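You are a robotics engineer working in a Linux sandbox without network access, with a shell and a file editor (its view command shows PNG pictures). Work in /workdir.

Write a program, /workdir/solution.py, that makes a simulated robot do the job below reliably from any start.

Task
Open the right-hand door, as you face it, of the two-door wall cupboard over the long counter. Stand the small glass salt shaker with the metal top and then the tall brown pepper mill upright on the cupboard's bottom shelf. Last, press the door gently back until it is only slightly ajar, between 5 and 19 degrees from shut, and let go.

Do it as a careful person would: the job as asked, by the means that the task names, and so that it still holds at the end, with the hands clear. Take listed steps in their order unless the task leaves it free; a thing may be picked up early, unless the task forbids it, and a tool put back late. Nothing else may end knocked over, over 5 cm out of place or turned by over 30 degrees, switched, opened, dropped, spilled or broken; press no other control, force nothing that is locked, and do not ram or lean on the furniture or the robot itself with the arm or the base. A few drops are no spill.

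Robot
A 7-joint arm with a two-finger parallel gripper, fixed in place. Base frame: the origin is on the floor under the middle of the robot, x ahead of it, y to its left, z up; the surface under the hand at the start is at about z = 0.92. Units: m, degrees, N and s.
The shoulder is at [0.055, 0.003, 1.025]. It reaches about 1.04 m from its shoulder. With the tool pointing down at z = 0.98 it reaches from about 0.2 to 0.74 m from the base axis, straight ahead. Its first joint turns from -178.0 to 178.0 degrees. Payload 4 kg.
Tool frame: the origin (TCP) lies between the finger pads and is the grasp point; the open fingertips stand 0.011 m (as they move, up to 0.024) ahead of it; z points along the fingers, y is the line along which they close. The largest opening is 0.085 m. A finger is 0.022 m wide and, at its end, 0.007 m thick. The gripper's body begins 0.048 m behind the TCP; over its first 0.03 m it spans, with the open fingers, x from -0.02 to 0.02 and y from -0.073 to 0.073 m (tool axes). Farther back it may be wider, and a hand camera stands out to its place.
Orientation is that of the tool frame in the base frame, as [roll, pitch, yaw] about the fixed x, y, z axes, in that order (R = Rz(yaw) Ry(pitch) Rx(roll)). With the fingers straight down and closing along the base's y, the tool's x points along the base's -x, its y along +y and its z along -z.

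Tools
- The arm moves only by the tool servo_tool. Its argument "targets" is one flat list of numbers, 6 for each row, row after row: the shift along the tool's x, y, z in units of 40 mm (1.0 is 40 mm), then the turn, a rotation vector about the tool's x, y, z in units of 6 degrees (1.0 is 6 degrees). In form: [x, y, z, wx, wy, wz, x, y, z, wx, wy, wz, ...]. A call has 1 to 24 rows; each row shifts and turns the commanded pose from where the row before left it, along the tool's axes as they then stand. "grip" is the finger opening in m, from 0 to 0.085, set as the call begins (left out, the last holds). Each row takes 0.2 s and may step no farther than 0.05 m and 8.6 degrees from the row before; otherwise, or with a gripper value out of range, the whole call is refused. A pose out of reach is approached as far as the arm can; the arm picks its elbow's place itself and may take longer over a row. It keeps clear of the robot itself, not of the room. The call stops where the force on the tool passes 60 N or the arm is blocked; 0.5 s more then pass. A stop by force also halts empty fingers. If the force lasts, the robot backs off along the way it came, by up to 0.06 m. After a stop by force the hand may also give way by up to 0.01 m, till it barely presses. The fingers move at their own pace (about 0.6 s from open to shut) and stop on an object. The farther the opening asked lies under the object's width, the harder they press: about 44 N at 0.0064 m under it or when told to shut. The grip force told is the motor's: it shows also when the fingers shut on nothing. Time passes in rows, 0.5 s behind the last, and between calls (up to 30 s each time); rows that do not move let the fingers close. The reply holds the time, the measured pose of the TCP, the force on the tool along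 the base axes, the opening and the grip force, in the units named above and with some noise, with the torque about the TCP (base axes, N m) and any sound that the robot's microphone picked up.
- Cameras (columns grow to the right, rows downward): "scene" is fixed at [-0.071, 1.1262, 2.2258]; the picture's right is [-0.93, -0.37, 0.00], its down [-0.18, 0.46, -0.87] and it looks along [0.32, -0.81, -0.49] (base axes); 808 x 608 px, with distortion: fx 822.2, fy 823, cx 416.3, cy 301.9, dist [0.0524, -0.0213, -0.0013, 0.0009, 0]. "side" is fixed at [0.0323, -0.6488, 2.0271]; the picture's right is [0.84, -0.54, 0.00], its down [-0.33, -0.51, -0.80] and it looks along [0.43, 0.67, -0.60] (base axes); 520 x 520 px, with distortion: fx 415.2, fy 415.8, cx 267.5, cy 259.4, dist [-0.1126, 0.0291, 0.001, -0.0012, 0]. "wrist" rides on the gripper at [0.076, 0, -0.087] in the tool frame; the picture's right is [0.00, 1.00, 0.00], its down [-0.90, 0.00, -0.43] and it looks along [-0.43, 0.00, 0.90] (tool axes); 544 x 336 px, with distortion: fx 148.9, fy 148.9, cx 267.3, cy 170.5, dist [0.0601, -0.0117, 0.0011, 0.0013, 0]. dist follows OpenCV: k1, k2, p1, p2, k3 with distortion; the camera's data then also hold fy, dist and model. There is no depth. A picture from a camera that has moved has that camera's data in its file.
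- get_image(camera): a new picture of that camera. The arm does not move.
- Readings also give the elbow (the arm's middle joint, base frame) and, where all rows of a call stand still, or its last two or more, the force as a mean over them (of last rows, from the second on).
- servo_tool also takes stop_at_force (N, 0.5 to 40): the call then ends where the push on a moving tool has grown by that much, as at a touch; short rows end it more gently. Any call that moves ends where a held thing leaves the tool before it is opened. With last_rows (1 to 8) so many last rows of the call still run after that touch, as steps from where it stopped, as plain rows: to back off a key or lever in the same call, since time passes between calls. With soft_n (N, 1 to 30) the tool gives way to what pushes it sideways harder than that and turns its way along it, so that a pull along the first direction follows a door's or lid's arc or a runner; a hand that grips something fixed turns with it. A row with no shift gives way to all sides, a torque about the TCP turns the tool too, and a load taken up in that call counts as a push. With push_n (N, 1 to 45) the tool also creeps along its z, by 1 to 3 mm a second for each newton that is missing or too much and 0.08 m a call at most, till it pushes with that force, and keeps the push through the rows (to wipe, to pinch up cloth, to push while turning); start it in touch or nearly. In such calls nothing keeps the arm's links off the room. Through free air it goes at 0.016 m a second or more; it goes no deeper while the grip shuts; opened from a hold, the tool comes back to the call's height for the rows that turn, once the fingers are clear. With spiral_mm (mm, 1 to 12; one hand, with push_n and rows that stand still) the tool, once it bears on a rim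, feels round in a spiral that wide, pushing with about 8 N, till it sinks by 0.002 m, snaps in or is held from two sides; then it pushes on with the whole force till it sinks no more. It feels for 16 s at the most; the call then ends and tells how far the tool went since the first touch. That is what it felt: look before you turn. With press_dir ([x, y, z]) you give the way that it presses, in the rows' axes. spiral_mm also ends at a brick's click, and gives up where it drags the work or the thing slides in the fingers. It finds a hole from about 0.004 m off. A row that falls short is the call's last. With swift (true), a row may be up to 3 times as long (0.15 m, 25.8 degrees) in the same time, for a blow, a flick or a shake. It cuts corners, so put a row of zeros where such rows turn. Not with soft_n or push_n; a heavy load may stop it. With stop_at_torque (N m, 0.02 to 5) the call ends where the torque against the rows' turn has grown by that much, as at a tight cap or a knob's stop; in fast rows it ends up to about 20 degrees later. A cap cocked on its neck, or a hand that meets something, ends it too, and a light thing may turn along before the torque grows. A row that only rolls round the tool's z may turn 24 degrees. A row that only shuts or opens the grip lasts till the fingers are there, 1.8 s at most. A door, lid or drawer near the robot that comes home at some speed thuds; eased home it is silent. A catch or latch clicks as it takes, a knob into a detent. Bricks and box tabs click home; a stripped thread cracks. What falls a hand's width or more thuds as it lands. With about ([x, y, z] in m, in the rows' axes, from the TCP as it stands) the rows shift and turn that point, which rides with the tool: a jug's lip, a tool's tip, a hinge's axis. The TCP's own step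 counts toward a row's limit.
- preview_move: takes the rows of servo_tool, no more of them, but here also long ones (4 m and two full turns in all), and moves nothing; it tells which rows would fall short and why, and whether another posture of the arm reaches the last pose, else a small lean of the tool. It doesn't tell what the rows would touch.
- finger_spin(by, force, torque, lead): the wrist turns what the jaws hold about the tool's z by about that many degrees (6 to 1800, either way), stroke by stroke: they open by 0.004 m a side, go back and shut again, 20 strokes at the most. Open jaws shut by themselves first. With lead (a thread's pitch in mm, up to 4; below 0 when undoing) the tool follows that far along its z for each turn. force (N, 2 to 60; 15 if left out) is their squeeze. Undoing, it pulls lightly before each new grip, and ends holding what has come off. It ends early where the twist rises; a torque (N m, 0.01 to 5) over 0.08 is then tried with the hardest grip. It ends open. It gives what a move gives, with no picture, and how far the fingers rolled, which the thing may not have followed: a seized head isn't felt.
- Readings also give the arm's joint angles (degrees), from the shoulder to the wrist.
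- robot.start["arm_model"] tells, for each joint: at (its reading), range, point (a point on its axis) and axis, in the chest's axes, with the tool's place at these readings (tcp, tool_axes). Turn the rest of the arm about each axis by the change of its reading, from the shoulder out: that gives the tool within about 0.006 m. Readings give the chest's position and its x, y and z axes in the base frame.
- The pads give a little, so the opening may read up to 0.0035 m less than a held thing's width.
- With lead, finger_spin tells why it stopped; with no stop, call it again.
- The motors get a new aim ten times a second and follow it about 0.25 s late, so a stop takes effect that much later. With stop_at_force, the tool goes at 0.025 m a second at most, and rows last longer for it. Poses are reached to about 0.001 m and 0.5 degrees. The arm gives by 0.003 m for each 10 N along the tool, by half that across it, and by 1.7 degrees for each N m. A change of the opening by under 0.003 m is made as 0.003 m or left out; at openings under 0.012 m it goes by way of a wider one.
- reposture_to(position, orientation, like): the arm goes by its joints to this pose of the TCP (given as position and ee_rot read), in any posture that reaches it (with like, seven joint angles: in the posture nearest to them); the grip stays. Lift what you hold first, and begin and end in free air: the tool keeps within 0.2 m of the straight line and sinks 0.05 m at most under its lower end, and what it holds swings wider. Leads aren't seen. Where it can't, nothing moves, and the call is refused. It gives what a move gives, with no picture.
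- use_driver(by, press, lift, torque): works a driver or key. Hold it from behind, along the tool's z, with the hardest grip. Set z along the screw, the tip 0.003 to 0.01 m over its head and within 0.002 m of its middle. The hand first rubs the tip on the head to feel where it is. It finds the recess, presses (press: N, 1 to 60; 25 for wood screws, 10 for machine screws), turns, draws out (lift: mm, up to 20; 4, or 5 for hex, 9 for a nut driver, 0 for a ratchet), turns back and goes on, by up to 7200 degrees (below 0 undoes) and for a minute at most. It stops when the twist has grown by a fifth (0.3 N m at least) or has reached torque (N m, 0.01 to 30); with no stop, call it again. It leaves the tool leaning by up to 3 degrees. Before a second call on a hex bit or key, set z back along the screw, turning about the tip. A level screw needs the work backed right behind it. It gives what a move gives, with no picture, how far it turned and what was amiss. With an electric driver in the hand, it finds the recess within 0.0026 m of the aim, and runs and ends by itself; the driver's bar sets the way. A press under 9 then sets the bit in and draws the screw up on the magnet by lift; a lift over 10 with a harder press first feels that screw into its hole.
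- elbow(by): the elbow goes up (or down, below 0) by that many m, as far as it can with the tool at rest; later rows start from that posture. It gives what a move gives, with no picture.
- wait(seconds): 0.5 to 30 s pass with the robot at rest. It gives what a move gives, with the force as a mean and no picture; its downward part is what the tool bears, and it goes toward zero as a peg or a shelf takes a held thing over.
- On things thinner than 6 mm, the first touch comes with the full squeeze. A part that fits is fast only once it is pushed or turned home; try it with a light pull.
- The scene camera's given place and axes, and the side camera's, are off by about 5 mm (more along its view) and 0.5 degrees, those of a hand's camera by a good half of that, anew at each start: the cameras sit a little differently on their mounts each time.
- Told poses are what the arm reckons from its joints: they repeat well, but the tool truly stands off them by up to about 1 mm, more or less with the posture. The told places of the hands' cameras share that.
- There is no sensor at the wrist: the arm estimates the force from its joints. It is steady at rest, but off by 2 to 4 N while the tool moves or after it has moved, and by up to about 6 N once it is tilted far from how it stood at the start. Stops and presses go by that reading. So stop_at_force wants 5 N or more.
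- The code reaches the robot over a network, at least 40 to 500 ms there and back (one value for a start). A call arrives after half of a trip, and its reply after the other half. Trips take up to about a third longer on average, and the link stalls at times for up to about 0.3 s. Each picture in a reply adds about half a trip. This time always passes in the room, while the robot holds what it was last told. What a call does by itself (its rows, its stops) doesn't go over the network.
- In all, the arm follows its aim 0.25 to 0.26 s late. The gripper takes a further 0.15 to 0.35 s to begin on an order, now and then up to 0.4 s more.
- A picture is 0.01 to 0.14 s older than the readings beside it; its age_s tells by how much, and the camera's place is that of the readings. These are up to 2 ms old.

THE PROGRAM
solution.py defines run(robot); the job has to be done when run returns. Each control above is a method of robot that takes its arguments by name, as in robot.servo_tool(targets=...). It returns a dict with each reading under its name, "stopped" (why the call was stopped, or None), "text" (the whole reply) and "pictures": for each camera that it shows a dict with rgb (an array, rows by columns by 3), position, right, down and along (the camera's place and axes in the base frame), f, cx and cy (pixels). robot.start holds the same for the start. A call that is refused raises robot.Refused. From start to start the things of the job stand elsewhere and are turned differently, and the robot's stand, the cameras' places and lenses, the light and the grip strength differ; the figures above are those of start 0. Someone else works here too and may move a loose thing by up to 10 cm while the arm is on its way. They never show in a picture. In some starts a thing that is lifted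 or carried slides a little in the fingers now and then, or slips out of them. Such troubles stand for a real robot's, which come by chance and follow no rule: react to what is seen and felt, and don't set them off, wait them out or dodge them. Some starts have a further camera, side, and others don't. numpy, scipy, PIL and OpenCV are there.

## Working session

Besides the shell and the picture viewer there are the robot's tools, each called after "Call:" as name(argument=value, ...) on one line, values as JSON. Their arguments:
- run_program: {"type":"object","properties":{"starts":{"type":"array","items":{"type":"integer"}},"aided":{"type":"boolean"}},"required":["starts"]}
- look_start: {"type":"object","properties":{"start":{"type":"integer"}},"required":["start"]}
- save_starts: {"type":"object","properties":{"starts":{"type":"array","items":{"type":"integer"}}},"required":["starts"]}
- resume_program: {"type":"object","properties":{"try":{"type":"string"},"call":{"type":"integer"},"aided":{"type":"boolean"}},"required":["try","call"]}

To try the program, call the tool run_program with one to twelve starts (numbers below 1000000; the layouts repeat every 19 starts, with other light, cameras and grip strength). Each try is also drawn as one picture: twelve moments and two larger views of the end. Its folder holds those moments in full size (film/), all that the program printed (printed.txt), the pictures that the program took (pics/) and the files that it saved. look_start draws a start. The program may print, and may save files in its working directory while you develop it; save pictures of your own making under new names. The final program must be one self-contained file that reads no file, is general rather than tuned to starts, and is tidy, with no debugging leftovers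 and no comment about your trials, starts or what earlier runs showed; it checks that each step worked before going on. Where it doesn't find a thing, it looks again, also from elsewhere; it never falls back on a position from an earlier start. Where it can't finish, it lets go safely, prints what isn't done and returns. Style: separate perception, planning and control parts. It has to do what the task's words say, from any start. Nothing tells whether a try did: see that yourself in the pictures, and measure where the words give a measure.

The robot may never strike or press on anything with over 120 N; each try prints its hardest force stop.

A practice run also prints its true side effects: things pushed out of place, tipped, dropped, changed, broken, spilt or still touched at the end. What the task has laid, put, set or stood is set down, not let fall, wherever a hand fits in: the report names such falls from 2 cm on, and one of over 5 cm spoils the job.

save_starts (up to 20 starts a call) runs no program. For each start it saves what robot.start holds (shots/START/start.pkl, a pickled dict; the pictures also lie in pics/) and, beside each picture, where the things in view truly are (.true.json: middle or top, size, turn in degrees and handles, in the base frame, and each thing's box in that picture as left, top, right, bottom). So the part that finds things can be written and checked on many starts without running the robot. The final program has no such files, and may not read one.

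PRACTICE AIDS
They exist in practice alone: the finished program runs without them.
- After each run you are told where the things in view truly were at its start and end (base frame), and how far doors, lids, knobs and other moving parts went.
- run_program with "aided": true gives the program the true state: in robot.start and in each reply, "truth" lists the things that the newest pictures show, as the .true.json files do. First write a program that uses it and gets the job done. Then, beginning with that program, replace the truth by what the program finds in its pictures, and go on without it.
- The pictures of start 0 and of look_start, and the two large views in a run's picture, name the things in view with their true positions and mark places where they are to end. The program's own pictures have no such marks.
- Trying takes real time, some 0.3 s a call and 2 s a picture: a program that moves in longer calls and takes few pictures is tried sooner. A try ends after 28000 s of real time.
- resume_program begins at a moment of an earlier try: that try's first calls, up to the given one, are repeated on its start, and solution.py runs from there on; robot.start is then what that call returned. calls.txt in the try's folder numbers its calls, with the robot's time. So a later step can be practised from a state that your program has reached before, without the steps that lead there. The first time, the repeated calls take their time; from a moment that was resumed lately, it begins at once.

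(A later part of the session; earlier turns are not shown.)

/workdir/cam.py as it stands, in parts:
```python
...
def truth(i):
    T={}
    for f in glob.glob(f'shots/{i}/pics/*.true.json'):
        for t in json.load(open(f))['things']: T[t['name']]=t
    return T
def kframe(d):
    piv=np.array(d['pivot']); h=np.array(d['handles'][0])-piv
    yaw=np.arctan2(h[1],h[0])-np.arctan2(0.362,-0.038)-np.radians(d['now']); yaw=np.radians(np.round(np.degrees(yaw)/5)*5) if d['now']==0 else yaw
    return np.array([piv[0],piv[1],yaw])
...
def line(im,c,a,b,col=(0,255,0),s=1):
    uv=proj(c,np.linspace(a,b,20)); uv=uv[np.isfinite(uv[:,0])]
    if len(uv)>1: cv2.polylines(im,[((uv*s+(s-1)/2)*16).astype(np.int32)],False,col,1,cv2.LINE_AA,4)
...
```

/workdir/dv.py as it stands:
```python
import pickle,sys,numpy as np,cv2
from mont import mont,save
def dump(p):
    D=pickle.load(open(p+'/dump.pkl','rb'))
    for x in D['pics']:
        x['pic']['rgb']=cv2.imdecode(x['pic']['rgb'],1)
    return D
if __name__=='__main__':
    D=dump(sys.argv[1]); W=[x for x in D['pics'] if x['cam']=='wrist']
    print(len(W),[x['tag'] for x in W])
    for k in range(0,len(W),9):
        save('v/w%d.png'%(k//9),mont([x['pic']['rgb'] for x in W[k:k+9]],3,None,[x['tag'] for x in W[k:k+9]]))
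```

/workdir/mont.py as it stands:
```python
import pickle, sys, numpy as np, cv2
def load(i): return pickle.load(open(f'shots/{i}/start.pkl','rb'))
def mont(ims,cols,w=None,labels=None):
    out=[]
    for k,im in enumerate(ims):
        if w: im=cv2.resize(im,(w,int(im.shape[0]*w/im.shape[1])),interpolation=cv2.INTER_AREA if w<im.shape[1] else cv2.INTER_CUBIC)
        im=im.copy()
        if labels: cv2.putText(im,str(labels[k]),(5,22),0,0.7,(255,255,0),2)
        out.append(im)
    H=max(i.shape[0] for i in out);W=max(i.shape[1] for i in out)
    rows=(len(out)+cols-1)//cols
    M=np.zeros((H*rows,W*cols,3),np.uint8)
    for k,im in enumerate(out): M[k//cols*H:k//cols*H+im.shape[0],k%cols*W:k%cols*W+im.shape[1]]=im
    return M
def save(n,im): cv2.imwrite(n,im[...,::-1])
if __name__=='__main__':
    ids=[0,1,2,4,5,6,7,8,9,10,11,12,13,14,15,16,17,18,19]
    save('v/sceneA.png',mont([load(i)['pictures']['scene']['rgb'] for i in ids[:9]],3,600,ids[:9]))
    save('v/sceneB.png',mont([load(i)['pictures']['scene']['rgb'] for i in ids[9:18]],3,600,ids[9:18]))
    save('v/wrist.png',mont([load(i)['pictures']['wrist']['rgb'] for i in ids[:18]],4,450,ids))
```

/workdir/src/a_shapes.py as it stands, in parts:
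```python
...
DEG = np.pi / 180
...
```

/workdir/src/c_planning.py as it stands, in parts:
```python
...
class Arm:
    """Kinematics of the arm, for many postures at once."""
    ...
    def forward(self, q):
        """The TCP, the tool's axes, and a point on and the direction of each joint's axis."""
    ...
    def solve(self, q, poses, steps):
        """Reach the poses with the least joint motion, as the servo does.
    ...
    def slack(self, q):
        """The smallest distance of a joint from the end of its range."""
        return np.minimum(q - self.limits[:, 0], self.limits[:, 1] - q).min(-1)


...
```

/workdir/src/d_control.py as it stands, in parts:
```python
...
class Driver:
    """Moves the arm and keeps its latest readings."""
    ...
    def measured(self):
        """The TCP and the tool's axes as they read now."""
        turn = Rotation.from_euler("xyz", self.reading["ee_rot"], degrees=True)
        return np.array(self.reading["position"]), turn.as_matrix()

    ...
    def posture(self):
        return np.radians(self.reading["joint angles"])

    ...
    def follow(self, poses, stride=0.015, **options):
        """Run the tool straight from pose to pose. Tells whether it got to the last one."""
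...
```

```bash
cd /workdir && cat > t12.py <<'EOF'
from cam import *
from solution import *
np.set_printoptions(precision=3,suppress=True,linewidth=220)
ims=[];lab=[]
for i in [0,1,2,4,5,6,7,8,9,10,11,12,13,14,15,16,17,18]:
    s=load(i); T=truth(i); d=T.get('right pantry cupboard door')
    print(i,s['joint angles'],s['position'],s['elbow'],kframe(d) if d else None,list(s['pictures']))
print(s['arm_model']['range'])
from dv import dump
for n in (43,46,49,44,45,48):
    D=dump('runs/007_start%d'%n); x=[x for x in D['pics'] if x['cam']=='scene'][1]; c=x['pic']; im=c['rgb'].copy()
    line(im,c,(-0.05,0.16,0.7),(-0.05,0.16,1.5)); line(im,c,(-0.025,0.125,1.55),(-0.025,0.195,1.55)); ims.append(im); lab.append(n)
save('v/a.png',mont(ims,3,560,lab))
EOF
python t12.py; grep "door" runs/007_start49/printed.txt | cut -c1-50 | tr '\n' ';'
```

```text
0 [-119.2, -25.2, -73.7, 89.8, -24.4, 97.0, -136.1] [0.3709, -0.0455, 1.1293] [0.1409, 0.166, 1.4028] [ 0.718 -0.298 -0.   ] ['scene', 'wrist', 'side']
1 [1.5, 17.9, 25.9, 71.0, -7.7, 92.8, -157.1] [0.4836, -0.1186, 1.1292] [0.192, -0.0031, 1.424] [ 0.718 -0.098 -0.   ] ['scene', 'wrist', 'side']
2 [-23.5, 25.0, -54.8, 69.4, 20.2, 95.1, 153.3] [0.4924, 0.0697, 1.1295] [0.2149, -0.076, 1.4081] [ 0.718 -0.098 -0.   ] ['scene', 'wrist', 'side']
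4 [-17.7, 23.7, -50.1, 69.6, 18.0, 94.5, 151.6] [0.4865, 0.0976, 1.1294] [0.2141, -0.057, 1.4122] [ 0.668 -0.148  0.   ] ['scene', 'wrist', 'side']
5 [-123.8, -34.3, -65.9, 89.9, -32.0, 103.3, -125.9] [0.3721, -0.0392, 1.1292] [0.1869, 0.206, 1.3691] [0.618 0.002 0.   ] ['scene', 'wrist', 'side']
6 [-23.3, 24.9, -54.6, 69.4, 20.1, 95.1, 153.3] [0.4924, 0.071, 1.1297] [0.2151, -0.076, 1.4089] [ 0.718 -0.098 -0.   ] ['scene', 'wrist', 'side']
7 [2.8, 17.9, 26.2, 70.9, -7.8, 92.8, -158.2] [0.4866, -0.1109, 1.1294] [0.1922, 0.0, 1.424] [ 0.618 -0.398  0.   ] ['scene', 'wrist', 'side']
8 [-56.9, 35.7, -110.8, 90.0, 33.9, 102.0, 129.7] [0.3717, 0.0304, 1.1293] [0.1799, -0.2089, 1.3701] [ 0.618 -0.198  0.   ] ['scene', 'wrist', 'side']
9 [84.9, -10.9, 76.3, 92.8, 10.6, 89.8, 171.0] [0.3732, -0.0192, 1.1297] [0.0639, -0.074, 1.439] [ 0.668 -0.548  0.   ] ['scene', 'wrist', 'side']
10 [-0.5, 17.4, 16.1, 70.8, -4.8, 92.5, -164.3] [0.4916, -0.0855, 1.1294] [0.187, -0.007, 1.4262] [ 0.618 -0.098  0.   ] ['scene', 'wrist', 'side']
11 [-17.9, 23.6, -50.0, 69.5, 18.0, 94.5, 151.8] [0.4872, 0.096, 1.1296] [0.214, -0.0581, 1.4121] [ 0.618 -0.198  0.   ] ['scene', 'wrist', 'side']
12 [78.2, 27.2, 114.4, 93.0, -24.8, 98.2, -144.9] [0.373, 0.0164, 1.1291] [0.1141, 0.1898, 1.396] [ 0.718  0.102 -0.   ] ['scene', 'wrist', 'side']
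13 [-117.4, -28.1, -71.2, 89.9, -26.9, 98.9, -135.9] [0.3727, -0.0263, 1.1287] [0.145, 0.1849, 1.3928] [0.789 0.155 0.785] ['scene', 'wrist', 'side']
14 [-111.1, -27.1, -71.9, 89.9, -26.0, 98.2, -142.7] [0.3737, 0.0036, 1.1293] [0.1221, 0.188, 1.3968] [ 0.618 -0.198  0.   ] ['scene', 'wrist', 'side']
15 [-22.1, 24.6, -53.7, 69.5, 19.7, 95.0, 152.8] [0.4911, 0.077, 1.13] [0.215, -0.071, 1.41] [ 0.668 -0.148  0.   ] ['scene', 'wrist', 'side']
16 [97.1, -28.7, 70.0, 92.6, 26.8, 97.0, 153.8] [0.3713, -0.0507, 1.1292] [0.0941, -0.1939, 1.397] [ 0.568 -0.048 -0.   ] ['scene', 'wrist', 'side']
17 [-0.8, 17.4, 16.1, 70.8, -4.8, 92.5, -164.0] [0.4914, -0.0876, 1.1294] [0.1871, -0.007, 1.4259] [ 0.618 -0.298  0.   ] ['scene', 'wrist', 'side']
18 [-111.9, -26.6, -72.4, 89.9, -25.6, 97.8, -142.3] [0.374, -0.0021, 1.1293] [0.1231, 0.1829, 1.3981] [0.789 0.226 0.785] ['scene', 'wrist', 'side']
[[-175.0, 175.0], [-126.0, 126.0], [-175.0, 175.0], [2.0, 145.0], [-175.0, 175.0], [-117.0, 117.0], [-175.0, 175.0]]
cupboard door 0.0 [([0.339, 0.338, 0.964], 0), ([0;handle_far door 0.0 [([0.339, 0.338, 0.964], 0), (;handle_near door 0.0 [([0.339, 0.338, 0.964], 0), ;opened door 100.8 [([0.339, 0.338, 0.964], 0), ([0;survey salt shaker door 100.8 [([0.339, 0.338, 0.9;pick_far salt shaker door 100.8 [([0.339, 0.338, 0;pick_near salt shaker door 100.8 [([0.339, 0.338, ;pick_at salt shaker door 100.8 [([0.339, 0.338, 0.;gripped salt shaker door 100.8 [([0.339, 0.337, 0.;lifted salt shaker door 100.8 [([0.339, 0.337, 1.0;carried salt shaker door 100.8 [([0.548, 0.092, 1.;over salt shaker door 100.8 [([0.719, 0.111, 1.533;placed salt shaker door 100.8 [([0.719, 0.111, 1.5;survey pepper mill door 100.8 [([0.719, 0.111, 1.5;pick_far pepper mill door 100.8 [([0.719, 0.111, 1;pick_near pepper mill door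 100.8 [([0.719, 0.111, ;pick_at pepper mill door 100.8 [([0.719, 0.111, 1.;gripped pepper mill door 100.8 [([0.719, 0.111, 1.;lifted pepper mill door 100.8 [([0.719, 0.111, 1.5;carried pepper mill door 100.8 [([0.719, 0.111, 1.;over pepper mill door 100.8 [([0.719, 0.111, 1.522;placed pepper mill door 100.8 [([0.719, 0.111, 1.5;press_far door 102.3 [([0.719, 0.111, 1.522], 0), ;pressed door 11.9 [([0.719, 0.111, 1.522], 0), ([0;end door 11.9 [([0.719, 0.111, 1.522], 0), ([0.718;
```

View /workdir/v/a.png

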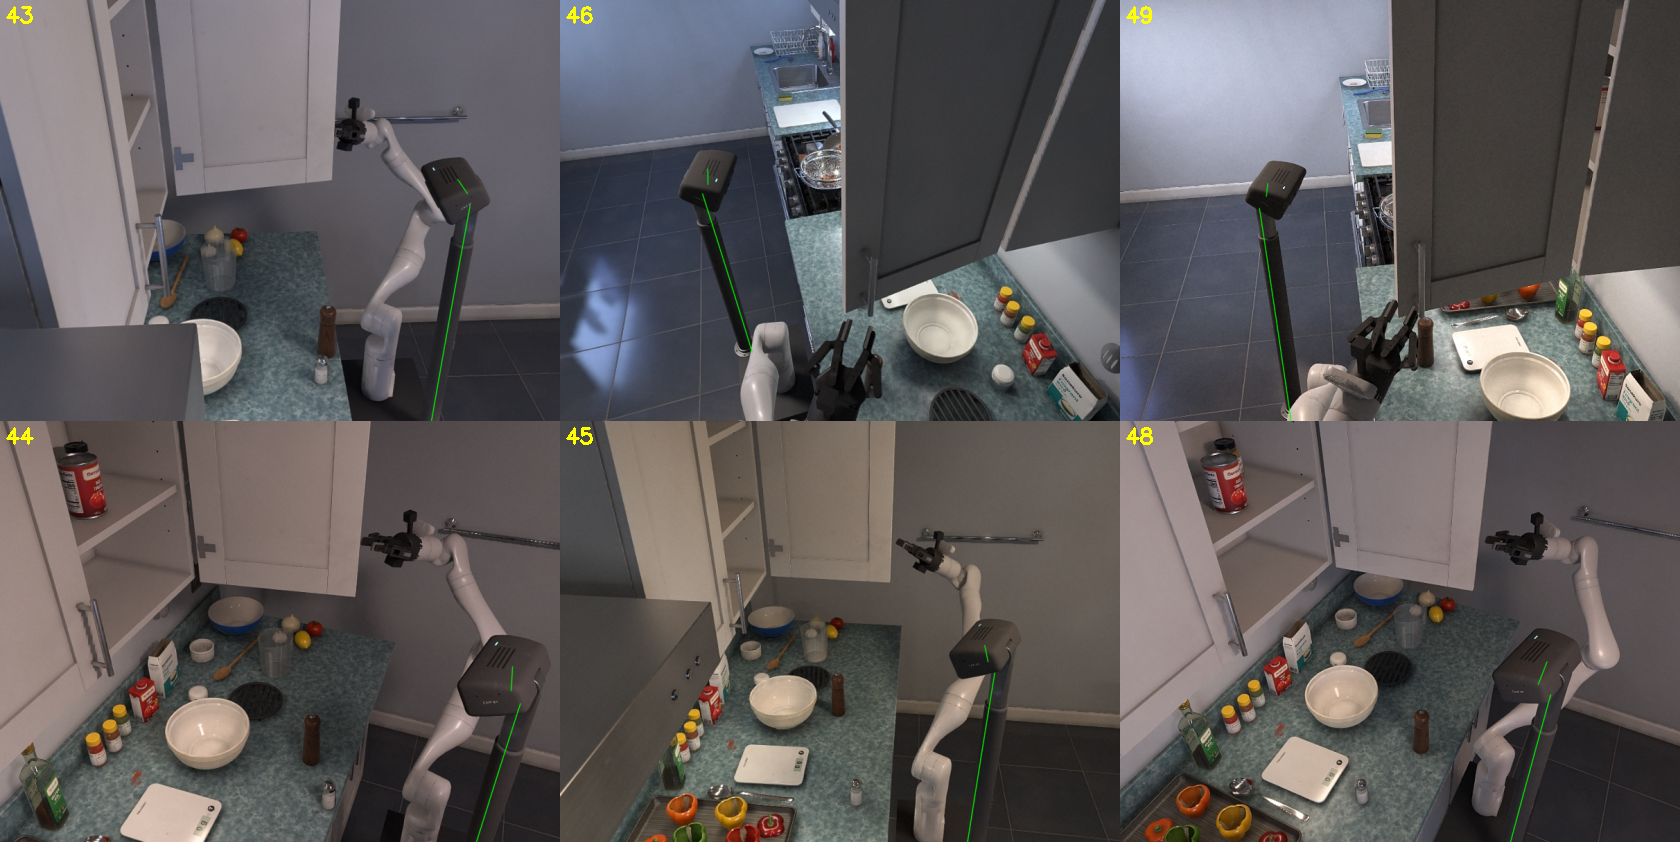

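```bash
cd /workdir && cat > exp1.py <<'EOF'

import pickle
np.set_printoptions(precision=3,suppress=True,linewidth=200)
def swivel(arm,q,by):
    tcp,tool,pts,axes=arm.forward(q[None]); goal=pts[0,3,2]+by
    ahead=tool[0][:,2]; ac=tool[0][:,1]; yaw=np.arctan2(ac[0],-ac[1]); dip=np.arctan2(-ahead[2],ahead[0]*np.cos(yaw)+ahead[1]*np.sin(yaw)); pose=np.r_[tcp[0],yaw,dip]
    for _ in range(200):
        tcp,tool,pts,axes=arm.forward(q[None]); J=np.concatenate([np.cross(axes,tcp[:,None]-pts),axes],-1)[0]
        n=np.linalg.svd(J.T)[2][-1]; g=np.cross(axes[0,:3],pts[0,3]-pts[0,:3])[:,2]@n[:3]; e=goal-pts[0,3,2]
        if abs(e)<0.0005: break
        q=arm.solve((q+n*np.clip(e/g,-.03,.03))[None],pose[None],2)[0][0]
    return q
def run(robot):
    arm=Arm(robot.start); dr=Driver(robot,arm); out=open('log.txt','w'); log=[]
    pose=np.r_[robot.start['position'],np.pi,np.pi/2]
    if dr.posture[6]<0: pose[3]=np.pi
    else: pose[3]=-np.pi
    best=None
    for y in (np.pi,-np.pi):
        p=pose.copy(); p[3]=y; q=dr.posture[None]; sl=9
        for x in np.linspace(p,[0.4,-0.05,1.3,0,1.2],40): q=arm.solve(q,x[None],3)[0]; sl=min(sl,arm.slack(q)[0]+0.0) ; 
        if best is None or arm.slack(q)[0]>best[0]: best=(arm.slack(q)[0],y)
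    pose[3]=best[1]
    for leg in [[0.4,-0.05,1.3,0,1.2],-0.05,0.04,[0.42,-0.2,1.35,-0.4,0.6],-0.1,[0.5,0.0,1.45,0.2,0.0],-0.08,0.15,[0.5,0.2,1.25,0.9,0.1],-0.05,[0.4,-0.3,1.2,-0.9,0.1],0.1,-0.2,0.1,[0.5,0,1.5,0,-0.4],[0.35,-0.3,1.5,0.8,-0.4],-0.1,[0.45,0,1.25,0.8,0.8]]:
        q0=dr.posture; t0=dr.reading['t']; e0=dr.reading['elbow']
        if np.isscalar(leg):
            q=swivel(arm,q0,leg); r=robot.elbow(by=leg); dr.reading=r; dr.aim=dr.measured(); ok=r['text'][-200:] if len(log)==1 else r['stopped']; ease=0
        else:
            n=int(max(np.linalg.norm(np.array(leg[:3])-pose[:3])/0.04,np.linalg.norm(np.array(leg[3:])-pose[3:])/(7*DEG)))+1
            P=np.linspace(pose,leg,n+1)[1:]; q=q0[None]; ease=9
            for x in P: q,err,e=arm.solve(q,x[None],3); ease=min(ease,e[0])
            q=q[0]; ok=dr.follow(P,0.045); pose=np.array(leg)
        log.append((leg,q0,q,dr.posture))
        print(leg,'t%.1f'%(dr.reading['t']-t0),'pred',np.degrees(q).round().astype(int),'diff',np.degrees(dr.posture-q).round().astype(int),'dz %.3f'%(dr.reading['elbow'][2]-e0[2]),'ease %.3f'%ease,'err %.4f'%np.linalg.norm(dr.measured()[0]-pose[:3]),ok,file=out)
    print(robot.preview_move(targets=[0,0,1,0,0,0]),file=out)
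    out.close()
EOF
cat src/a_shapes.py src/c_planning.py src/d_control.py exp1.py > solution.py; python - <<'EOF'
import pickle
D=pickle.load(open('/workdir/runs/007_start43/dump.pkl','rb')); o=D['log'][1][2]; print(o['elbow'],o['force'],o['position'])
EOF
```

```text
[-0.1289, 0.2379, 1.316] [1.1, 0.8, -0.5] [0.4121, 0.1335, 1.46]
```

Call:
run_program(starts=[1,0])

```text
start 1: the program ran to its end; ended at 76 s after 22 calls; force stops 0; side effects: none; picture: runs/008_start1/film.png
truly, at the start (base frame, m): right pantry cupboard door middle [0.727, 0.101, 1.818], turned to 0.0 degrees (shut 0.0, open 108.0); salt shaker middle [0.372, 0.076, 0.964], turned 103.0 degrees; pepper mill middle [0.518, -0.065, 1.01], turned 76.0 degrees; stoneware mixing bowl middle [0.69, 0.0, 0.977], turned -90.0 degrees; trivet middle [0.65, -0.25, 0.929], turned -82.0 degrees; kitchen scale tare button middle [0.591, 0.187, 0.939], slid to -0.0 (shut 0.0, open 0.002); dial middle [0.825, -0.18, 0.968], turned to 0.0 degrees (shut 0.0, open 355.0); measuring jug middle [0.65, -0.45, 0.992], turned -104.0 degrees; kitchen timer middle [0.825, -0.18, 0.937], turned -105.0 degrees
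truly, at the end (base frame, m): right pantry cupboard door middle [0.727, 0.101, 1.818], turned to 0.0 degrees (shut 0.0, open 108.0); salt shaker middle [0.372, 0.076, 0.964], turned 103.0 degrees; pepper mill middle [0.518, -0.065, 1.01], turned 76.0 degrees; stoneware mixing bowl middle [0.69, 0.0, 0.977], turned -90.0 degrees; kitchen scale tare button middle [0.591, 0.187, 0.939], slid to -0.0 (shut 0.0, open 0.002)
truly, parts that move: right pantry cupboard door turns from 0 (shut) to 108 (open) degrees: 0 at the start, 0 to 0 on the way, 0 at the end; kitchen scale tare button slides from 0 (shut) to 2 (open) mm: -0 at the start, -0 to -0 on the way, -0 at the end; dial turns from 0 (shut) to 355 (open) degrees: 0 at the start, 0 to 0 on the way, 0 at the end

start 0: the program ran to its end; ended at 72 s after 22 calls; force stops 0; side effects: none; picture: runs/008_start0/film.png
truly, at the start (base frame, m): right pantry cupboard door middle [0.727, -0.099, 1.818], turned to 0.0 degrees (shut 0.0, open 108.0); salt shaker middle [0.493, -0.118, 0.964], turned -49.0 degrees; pepper mill middle [0.324, -0.163, 1.01], turned -75.0 degrees; kitchen scale tare button middle [0.591, -0.013, 0.939], slid to -0.0 (shut 0.0, open 0.002); kitchen scale middle [0.675, 0.045, 0.929], turned -88.0 degrees; stoneware mixing bowl middle [0.69, -0.2, 0.977], turned -90.0 degrees
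truly, at the end (base frame, m): right pantry cupboard door middle [0.727, -0.099, 1.818], turned to 0.0 degrees (shut 0.0, open 108.0); salt shaker middle [0.493, -0.118, 0.964], turned -49.0 degrees; pepper mill middle [0.324, -0.163, 1.01], turned -75.0 degrees; kitchen scale tare button middle [0.591, -0.013, 0.939], slid to -0.0 (shut 0.0, open 0.002); kitchen scale middle [0.675, 0.045, 0.929], turned -88.0 degrees; stoneware mixing bowl middle [0.69, -0.2, 0.977], turned -90.0 degrees
truly, parts that move: right pantry cupboard door turns from 0 (shut) to 108 (open) degrees: 0 at the start, 0 to 0 on the way, 0 at the end; kitchen scale tare button slides from 0 (shut) to 2 (open) mm: -0 at the start, -0 to -0 on the way, -0 at the end
```

```bash
cd /workdir && cat runs/008_start*/log.txt | cut -c1-420
```

```text
[0.4, -0.05, 1.3, 0, 1.2] t12.2 pred [ -97   19 -120   67   24  100  -13] diff [0 0 0 0 0 0 0] dz 0.023 ease 0.063 err 0.0012 True
-0.05 t1.8 pred [ -68   34 -133   67   51  116  -37] diff [-1 -1  1  0 -1 -1  1] dz -0.047 ease 0.000 err 0.0009 : 0.0
joint angles: [-69.2, 33.4, -131.9, 67.5, 49.5, 114.9, -35.6]
elbow: [0.1261, -0.2192, 1.3789]
chest position: [0.0, -0.0, 1.0249]
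chest axes: [[1.0, 0.0, 0.0], [0.0, 1.0, 0.0], [0.0, 0.0, 1.0]]
0.04 t1.6 pred [ -91   21 -121   67   29  102  -17] diff [ 4  2 -1  0  3  2 -3] dz 0.035 ease 0.000 err 0.0008 None
[0.42, -0.2, 1.35, -0.4, 0.6] t2.9 pred [-118   35 -145   89   59   76  -39] diff [1 0 0 0 0 1 0] dz -0.046 ease 0.122 err 0.0008 True
-0.1 t2.5 pred [ -74   50 -158   89   92  117  -52] diff [-4 -1  2  0 -3 -3  0] dz -0.064 ease 0.000 err 0.0008 None
[0.5, 0.0, 1.45, 0.2, 0.0] t3.5 pred [ -60   56 -158  105  108   84  -53] diff [-14  -4   6   0  -7 -16  -4] dz -0.018 ease 0.190 err 0.0008 True
-0.08 t2.6 pred [ -27   61 -174  106  131  117  -36] diff [-8 -1  4  0 -7 -6 -6] dz -0.056 ease 0.000 err 0.0010 None
0.15 t4.7 pred [-127   33 -146  105   50   15  -31] diff [ 3  1  0  0  7  2 -7] dz 0.147 ease 0.000 err 0.0009 None
[0.5, 0.2, 1.25, 0.9, 0.1] t3.7 pred [ -77   43 -110  122   67   -6  -26] diff [ 0 -1  0  0 -2 -1  2] dz -0.036 ease 0.075 err 0.0010 True
-0.05 t4.8 pred [ -71   51 -116  123  -63   -9  107] diff [ -3  -4   3  -1  34   6 -35] dz -0.029 ease 0.000 err 0.0005 None
[0.4, -0.3, 1.2, -0.9, 0.1] t7.1 pred [-138   16 -126  141  -50  -57   45] diff [ 4  2  2  0 -2 -3  2] dz 0.114 ease 0.073 err 0.0023 True
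0.1 t1.5 pred [-175   11 -152  142  -42  -46   34] diff [30  4 22 -1 -7 -8  9] dz 0.007 ease 0.000 err 0.0022 None
-0.2 t3.6 pred [ -82   57 -127  141  -58 -117   80] diff [0 0 0 0 0 0 0] dz -0.172 ease 0.000 err 0.0021 None
0.1 t1.9 pred [-103   38 -119  141  -59  -88   65] diff [ 2  1  0  0  0 -2  1] dz 0.095 ease 0.000 err 0.0024 None
[0.5, 0, 1.5, 0, -0.4] t5.0 pred [ -86   41 -141  118  -42  -60   83] diff [0 0 0 0 0 0 0] dz -0.011 ease 0.111 err 0.0005 True
[0.35, -0.3, 1.5, 0.8, -0.4] t4.8 pred [ -76   83 -175   67 -124  -78  175] diff [ -33  -21   65   -4   89  150 -110] dz -0.122 ease 0.043 err 0.0007 True
-0.1 t2.4 pred [ -96   77 -144   64    9   65   40] diff [-1  0  1  0 -2  0  1] dz -0.097 ease 0.000 err 0.0008 None
[0.45, 0, 1.25, 0.8, 0.8] t4.9 pred [ -93   40 -122   88   18   71   24] diff [ 0  0  0  0 -1  0  1] dz 0.225 ease 0.151 err 0.0009 True
{'stopped': None, 'text': 'every row is in reach', 'every row is in reach': '', 'pictures': {}}
[0.4, -0.05, 1.3, 0, 1.2] t12.3 pred [ 2 -7 12 69 -2 97  9] diff [1 0 1 0 0 0 0] dz 0.019 ease 0.145 err 0.0008 True
-0.05 t3.9 pred [ 98 -30  47  70  41 110 -30] diff [0 0 0 0 0 0 0] dz -0.050 ease 0.000 err 0.0005 e: 0.0
joint angles: [97.2, -29.5, 47.5, 69.7, 40.3, 109.9, -29.6]
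elbow: [0.093, -0.201, 1.393]
chest position: [-0.0, -0.0001, 1.0247]
chest axes: [[1.0, 0.0, 0.0], [0.0, 1.0, 0.0], [0.0, 0.0, 1.0]]
0.04 t1.9 pred [ 62 -15  49  70  15  98  -7] diff [ 6 -2  2  0  3  1 -3] dz 0.036 ease 0.000 err 0.0005 None
[0.42, -0.2, 1.35, -0.4, 0.6] t3.1 pred [ 45 -32  30  91  46  68 -32] diff [-1  0  0  0 -1 -1  1] dz -0.043 ease 0.121 err 0.0005 True
-0.1 t3.0 pred [101 -50  19  90  89 117 -52] diff [-1  0  0  0  0  0  0] dz -0.086 ease 0.000 err 0.0005 None
[0.5, 0.0, 1.45, 0.2, 0.0] t3.4 pred [119 -57  17 106 106  87 -52] diff [-14   4   5   0  -7 -16  -4] dz -0.019 ease 0.188 err 0.0007 True
-0.08 t2.4 pred [149 -61   4 106 128 117 -36] diff [-10   1   5   0  -9  -9  -8] dz -0.049 ease 0.000 err 0.0007 None
0.15 t4.7 pred [ 45 -32  28 107  45  14 -29] diff [ 4 -1  0  0  9  2 -8] dz 0.145 ease 0.000 err 0.0007 None
[0.5, 0.2, 1.25, 0.9, 0.1] t3.8 pred [ 99 -43  65 125  63  -5 -23] diff [ 1 -2 -1  0 -2  2  3] dz -0.050 ease 0.082 err 0.0006 True
-0.05 t5.5 pred [106 -54  59 125 -79 -11 123] diff [ -4   5   3   0  14   7 -16] dz -0.022 ease 0.000 err 0.0005 None
[0.4, -0.3, 1.2, -0.9, 0.1] t7.2 pred [ 64 -32  55 143 -61 -79  60] diff [ 53 -34 -40   2 -17 -38  37] dz -0.106 ease 0.077 err 0.2132 False
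0.1 t1.4 pred [ 71 -50  29 145 -70 -63  83] diff [ 37 -14 -10   0  -7 -43  12] dz 0.017 ease 0.000 err 0.2132 None
-0.2 t1.5 pred [ 117  -66   15  145  -78 -117   98] diff [0 0 0 0 0 0 0] dz -0.016 ease 0.000 err 0.2134 None
0.1 t1.3 pred [ 71 -50  29 145 -70 -63  83] diff [ 37 -14 -10   0  -7 -44  12] dz 0.016 ease 0.000 err 0.2132 None
[0.5, 0, 1.5, 0, -0.4] t7.3 pred [113 -52  31 119 -44 -80 104] diff [-14   6   3   0  -2  11 -12] dz 0.106 ease 0.131 err 0.0016 True
[0.35, -0.3, 1.5, 0.8, -0.4] t5.7 pred [ 106  -82   -9   65 -120  -84  175] diff [ -34   13   67    2   98  151 -117] dz -0.140 ease 0.097 err 0.0017 True
-0.1 t2.8 pred [ 94 -82  12  65  37  72  21] diff [-4  1  7  0 -8 -3  5] dz -0.093 ease 0.000 err 0.0014 None
[0.45, 0, 1.25, 0.8, 0.8] t5.0 pred [ 96 -51  44  90  36  80   6] diff [0 0 0 0 0 0 0] dz 0.206 ease 0.151 err 0.0011 True
{'stopped': None, 'text': 'every row is in reach', 'every row is in reach': '', 'pictures': {}}
```

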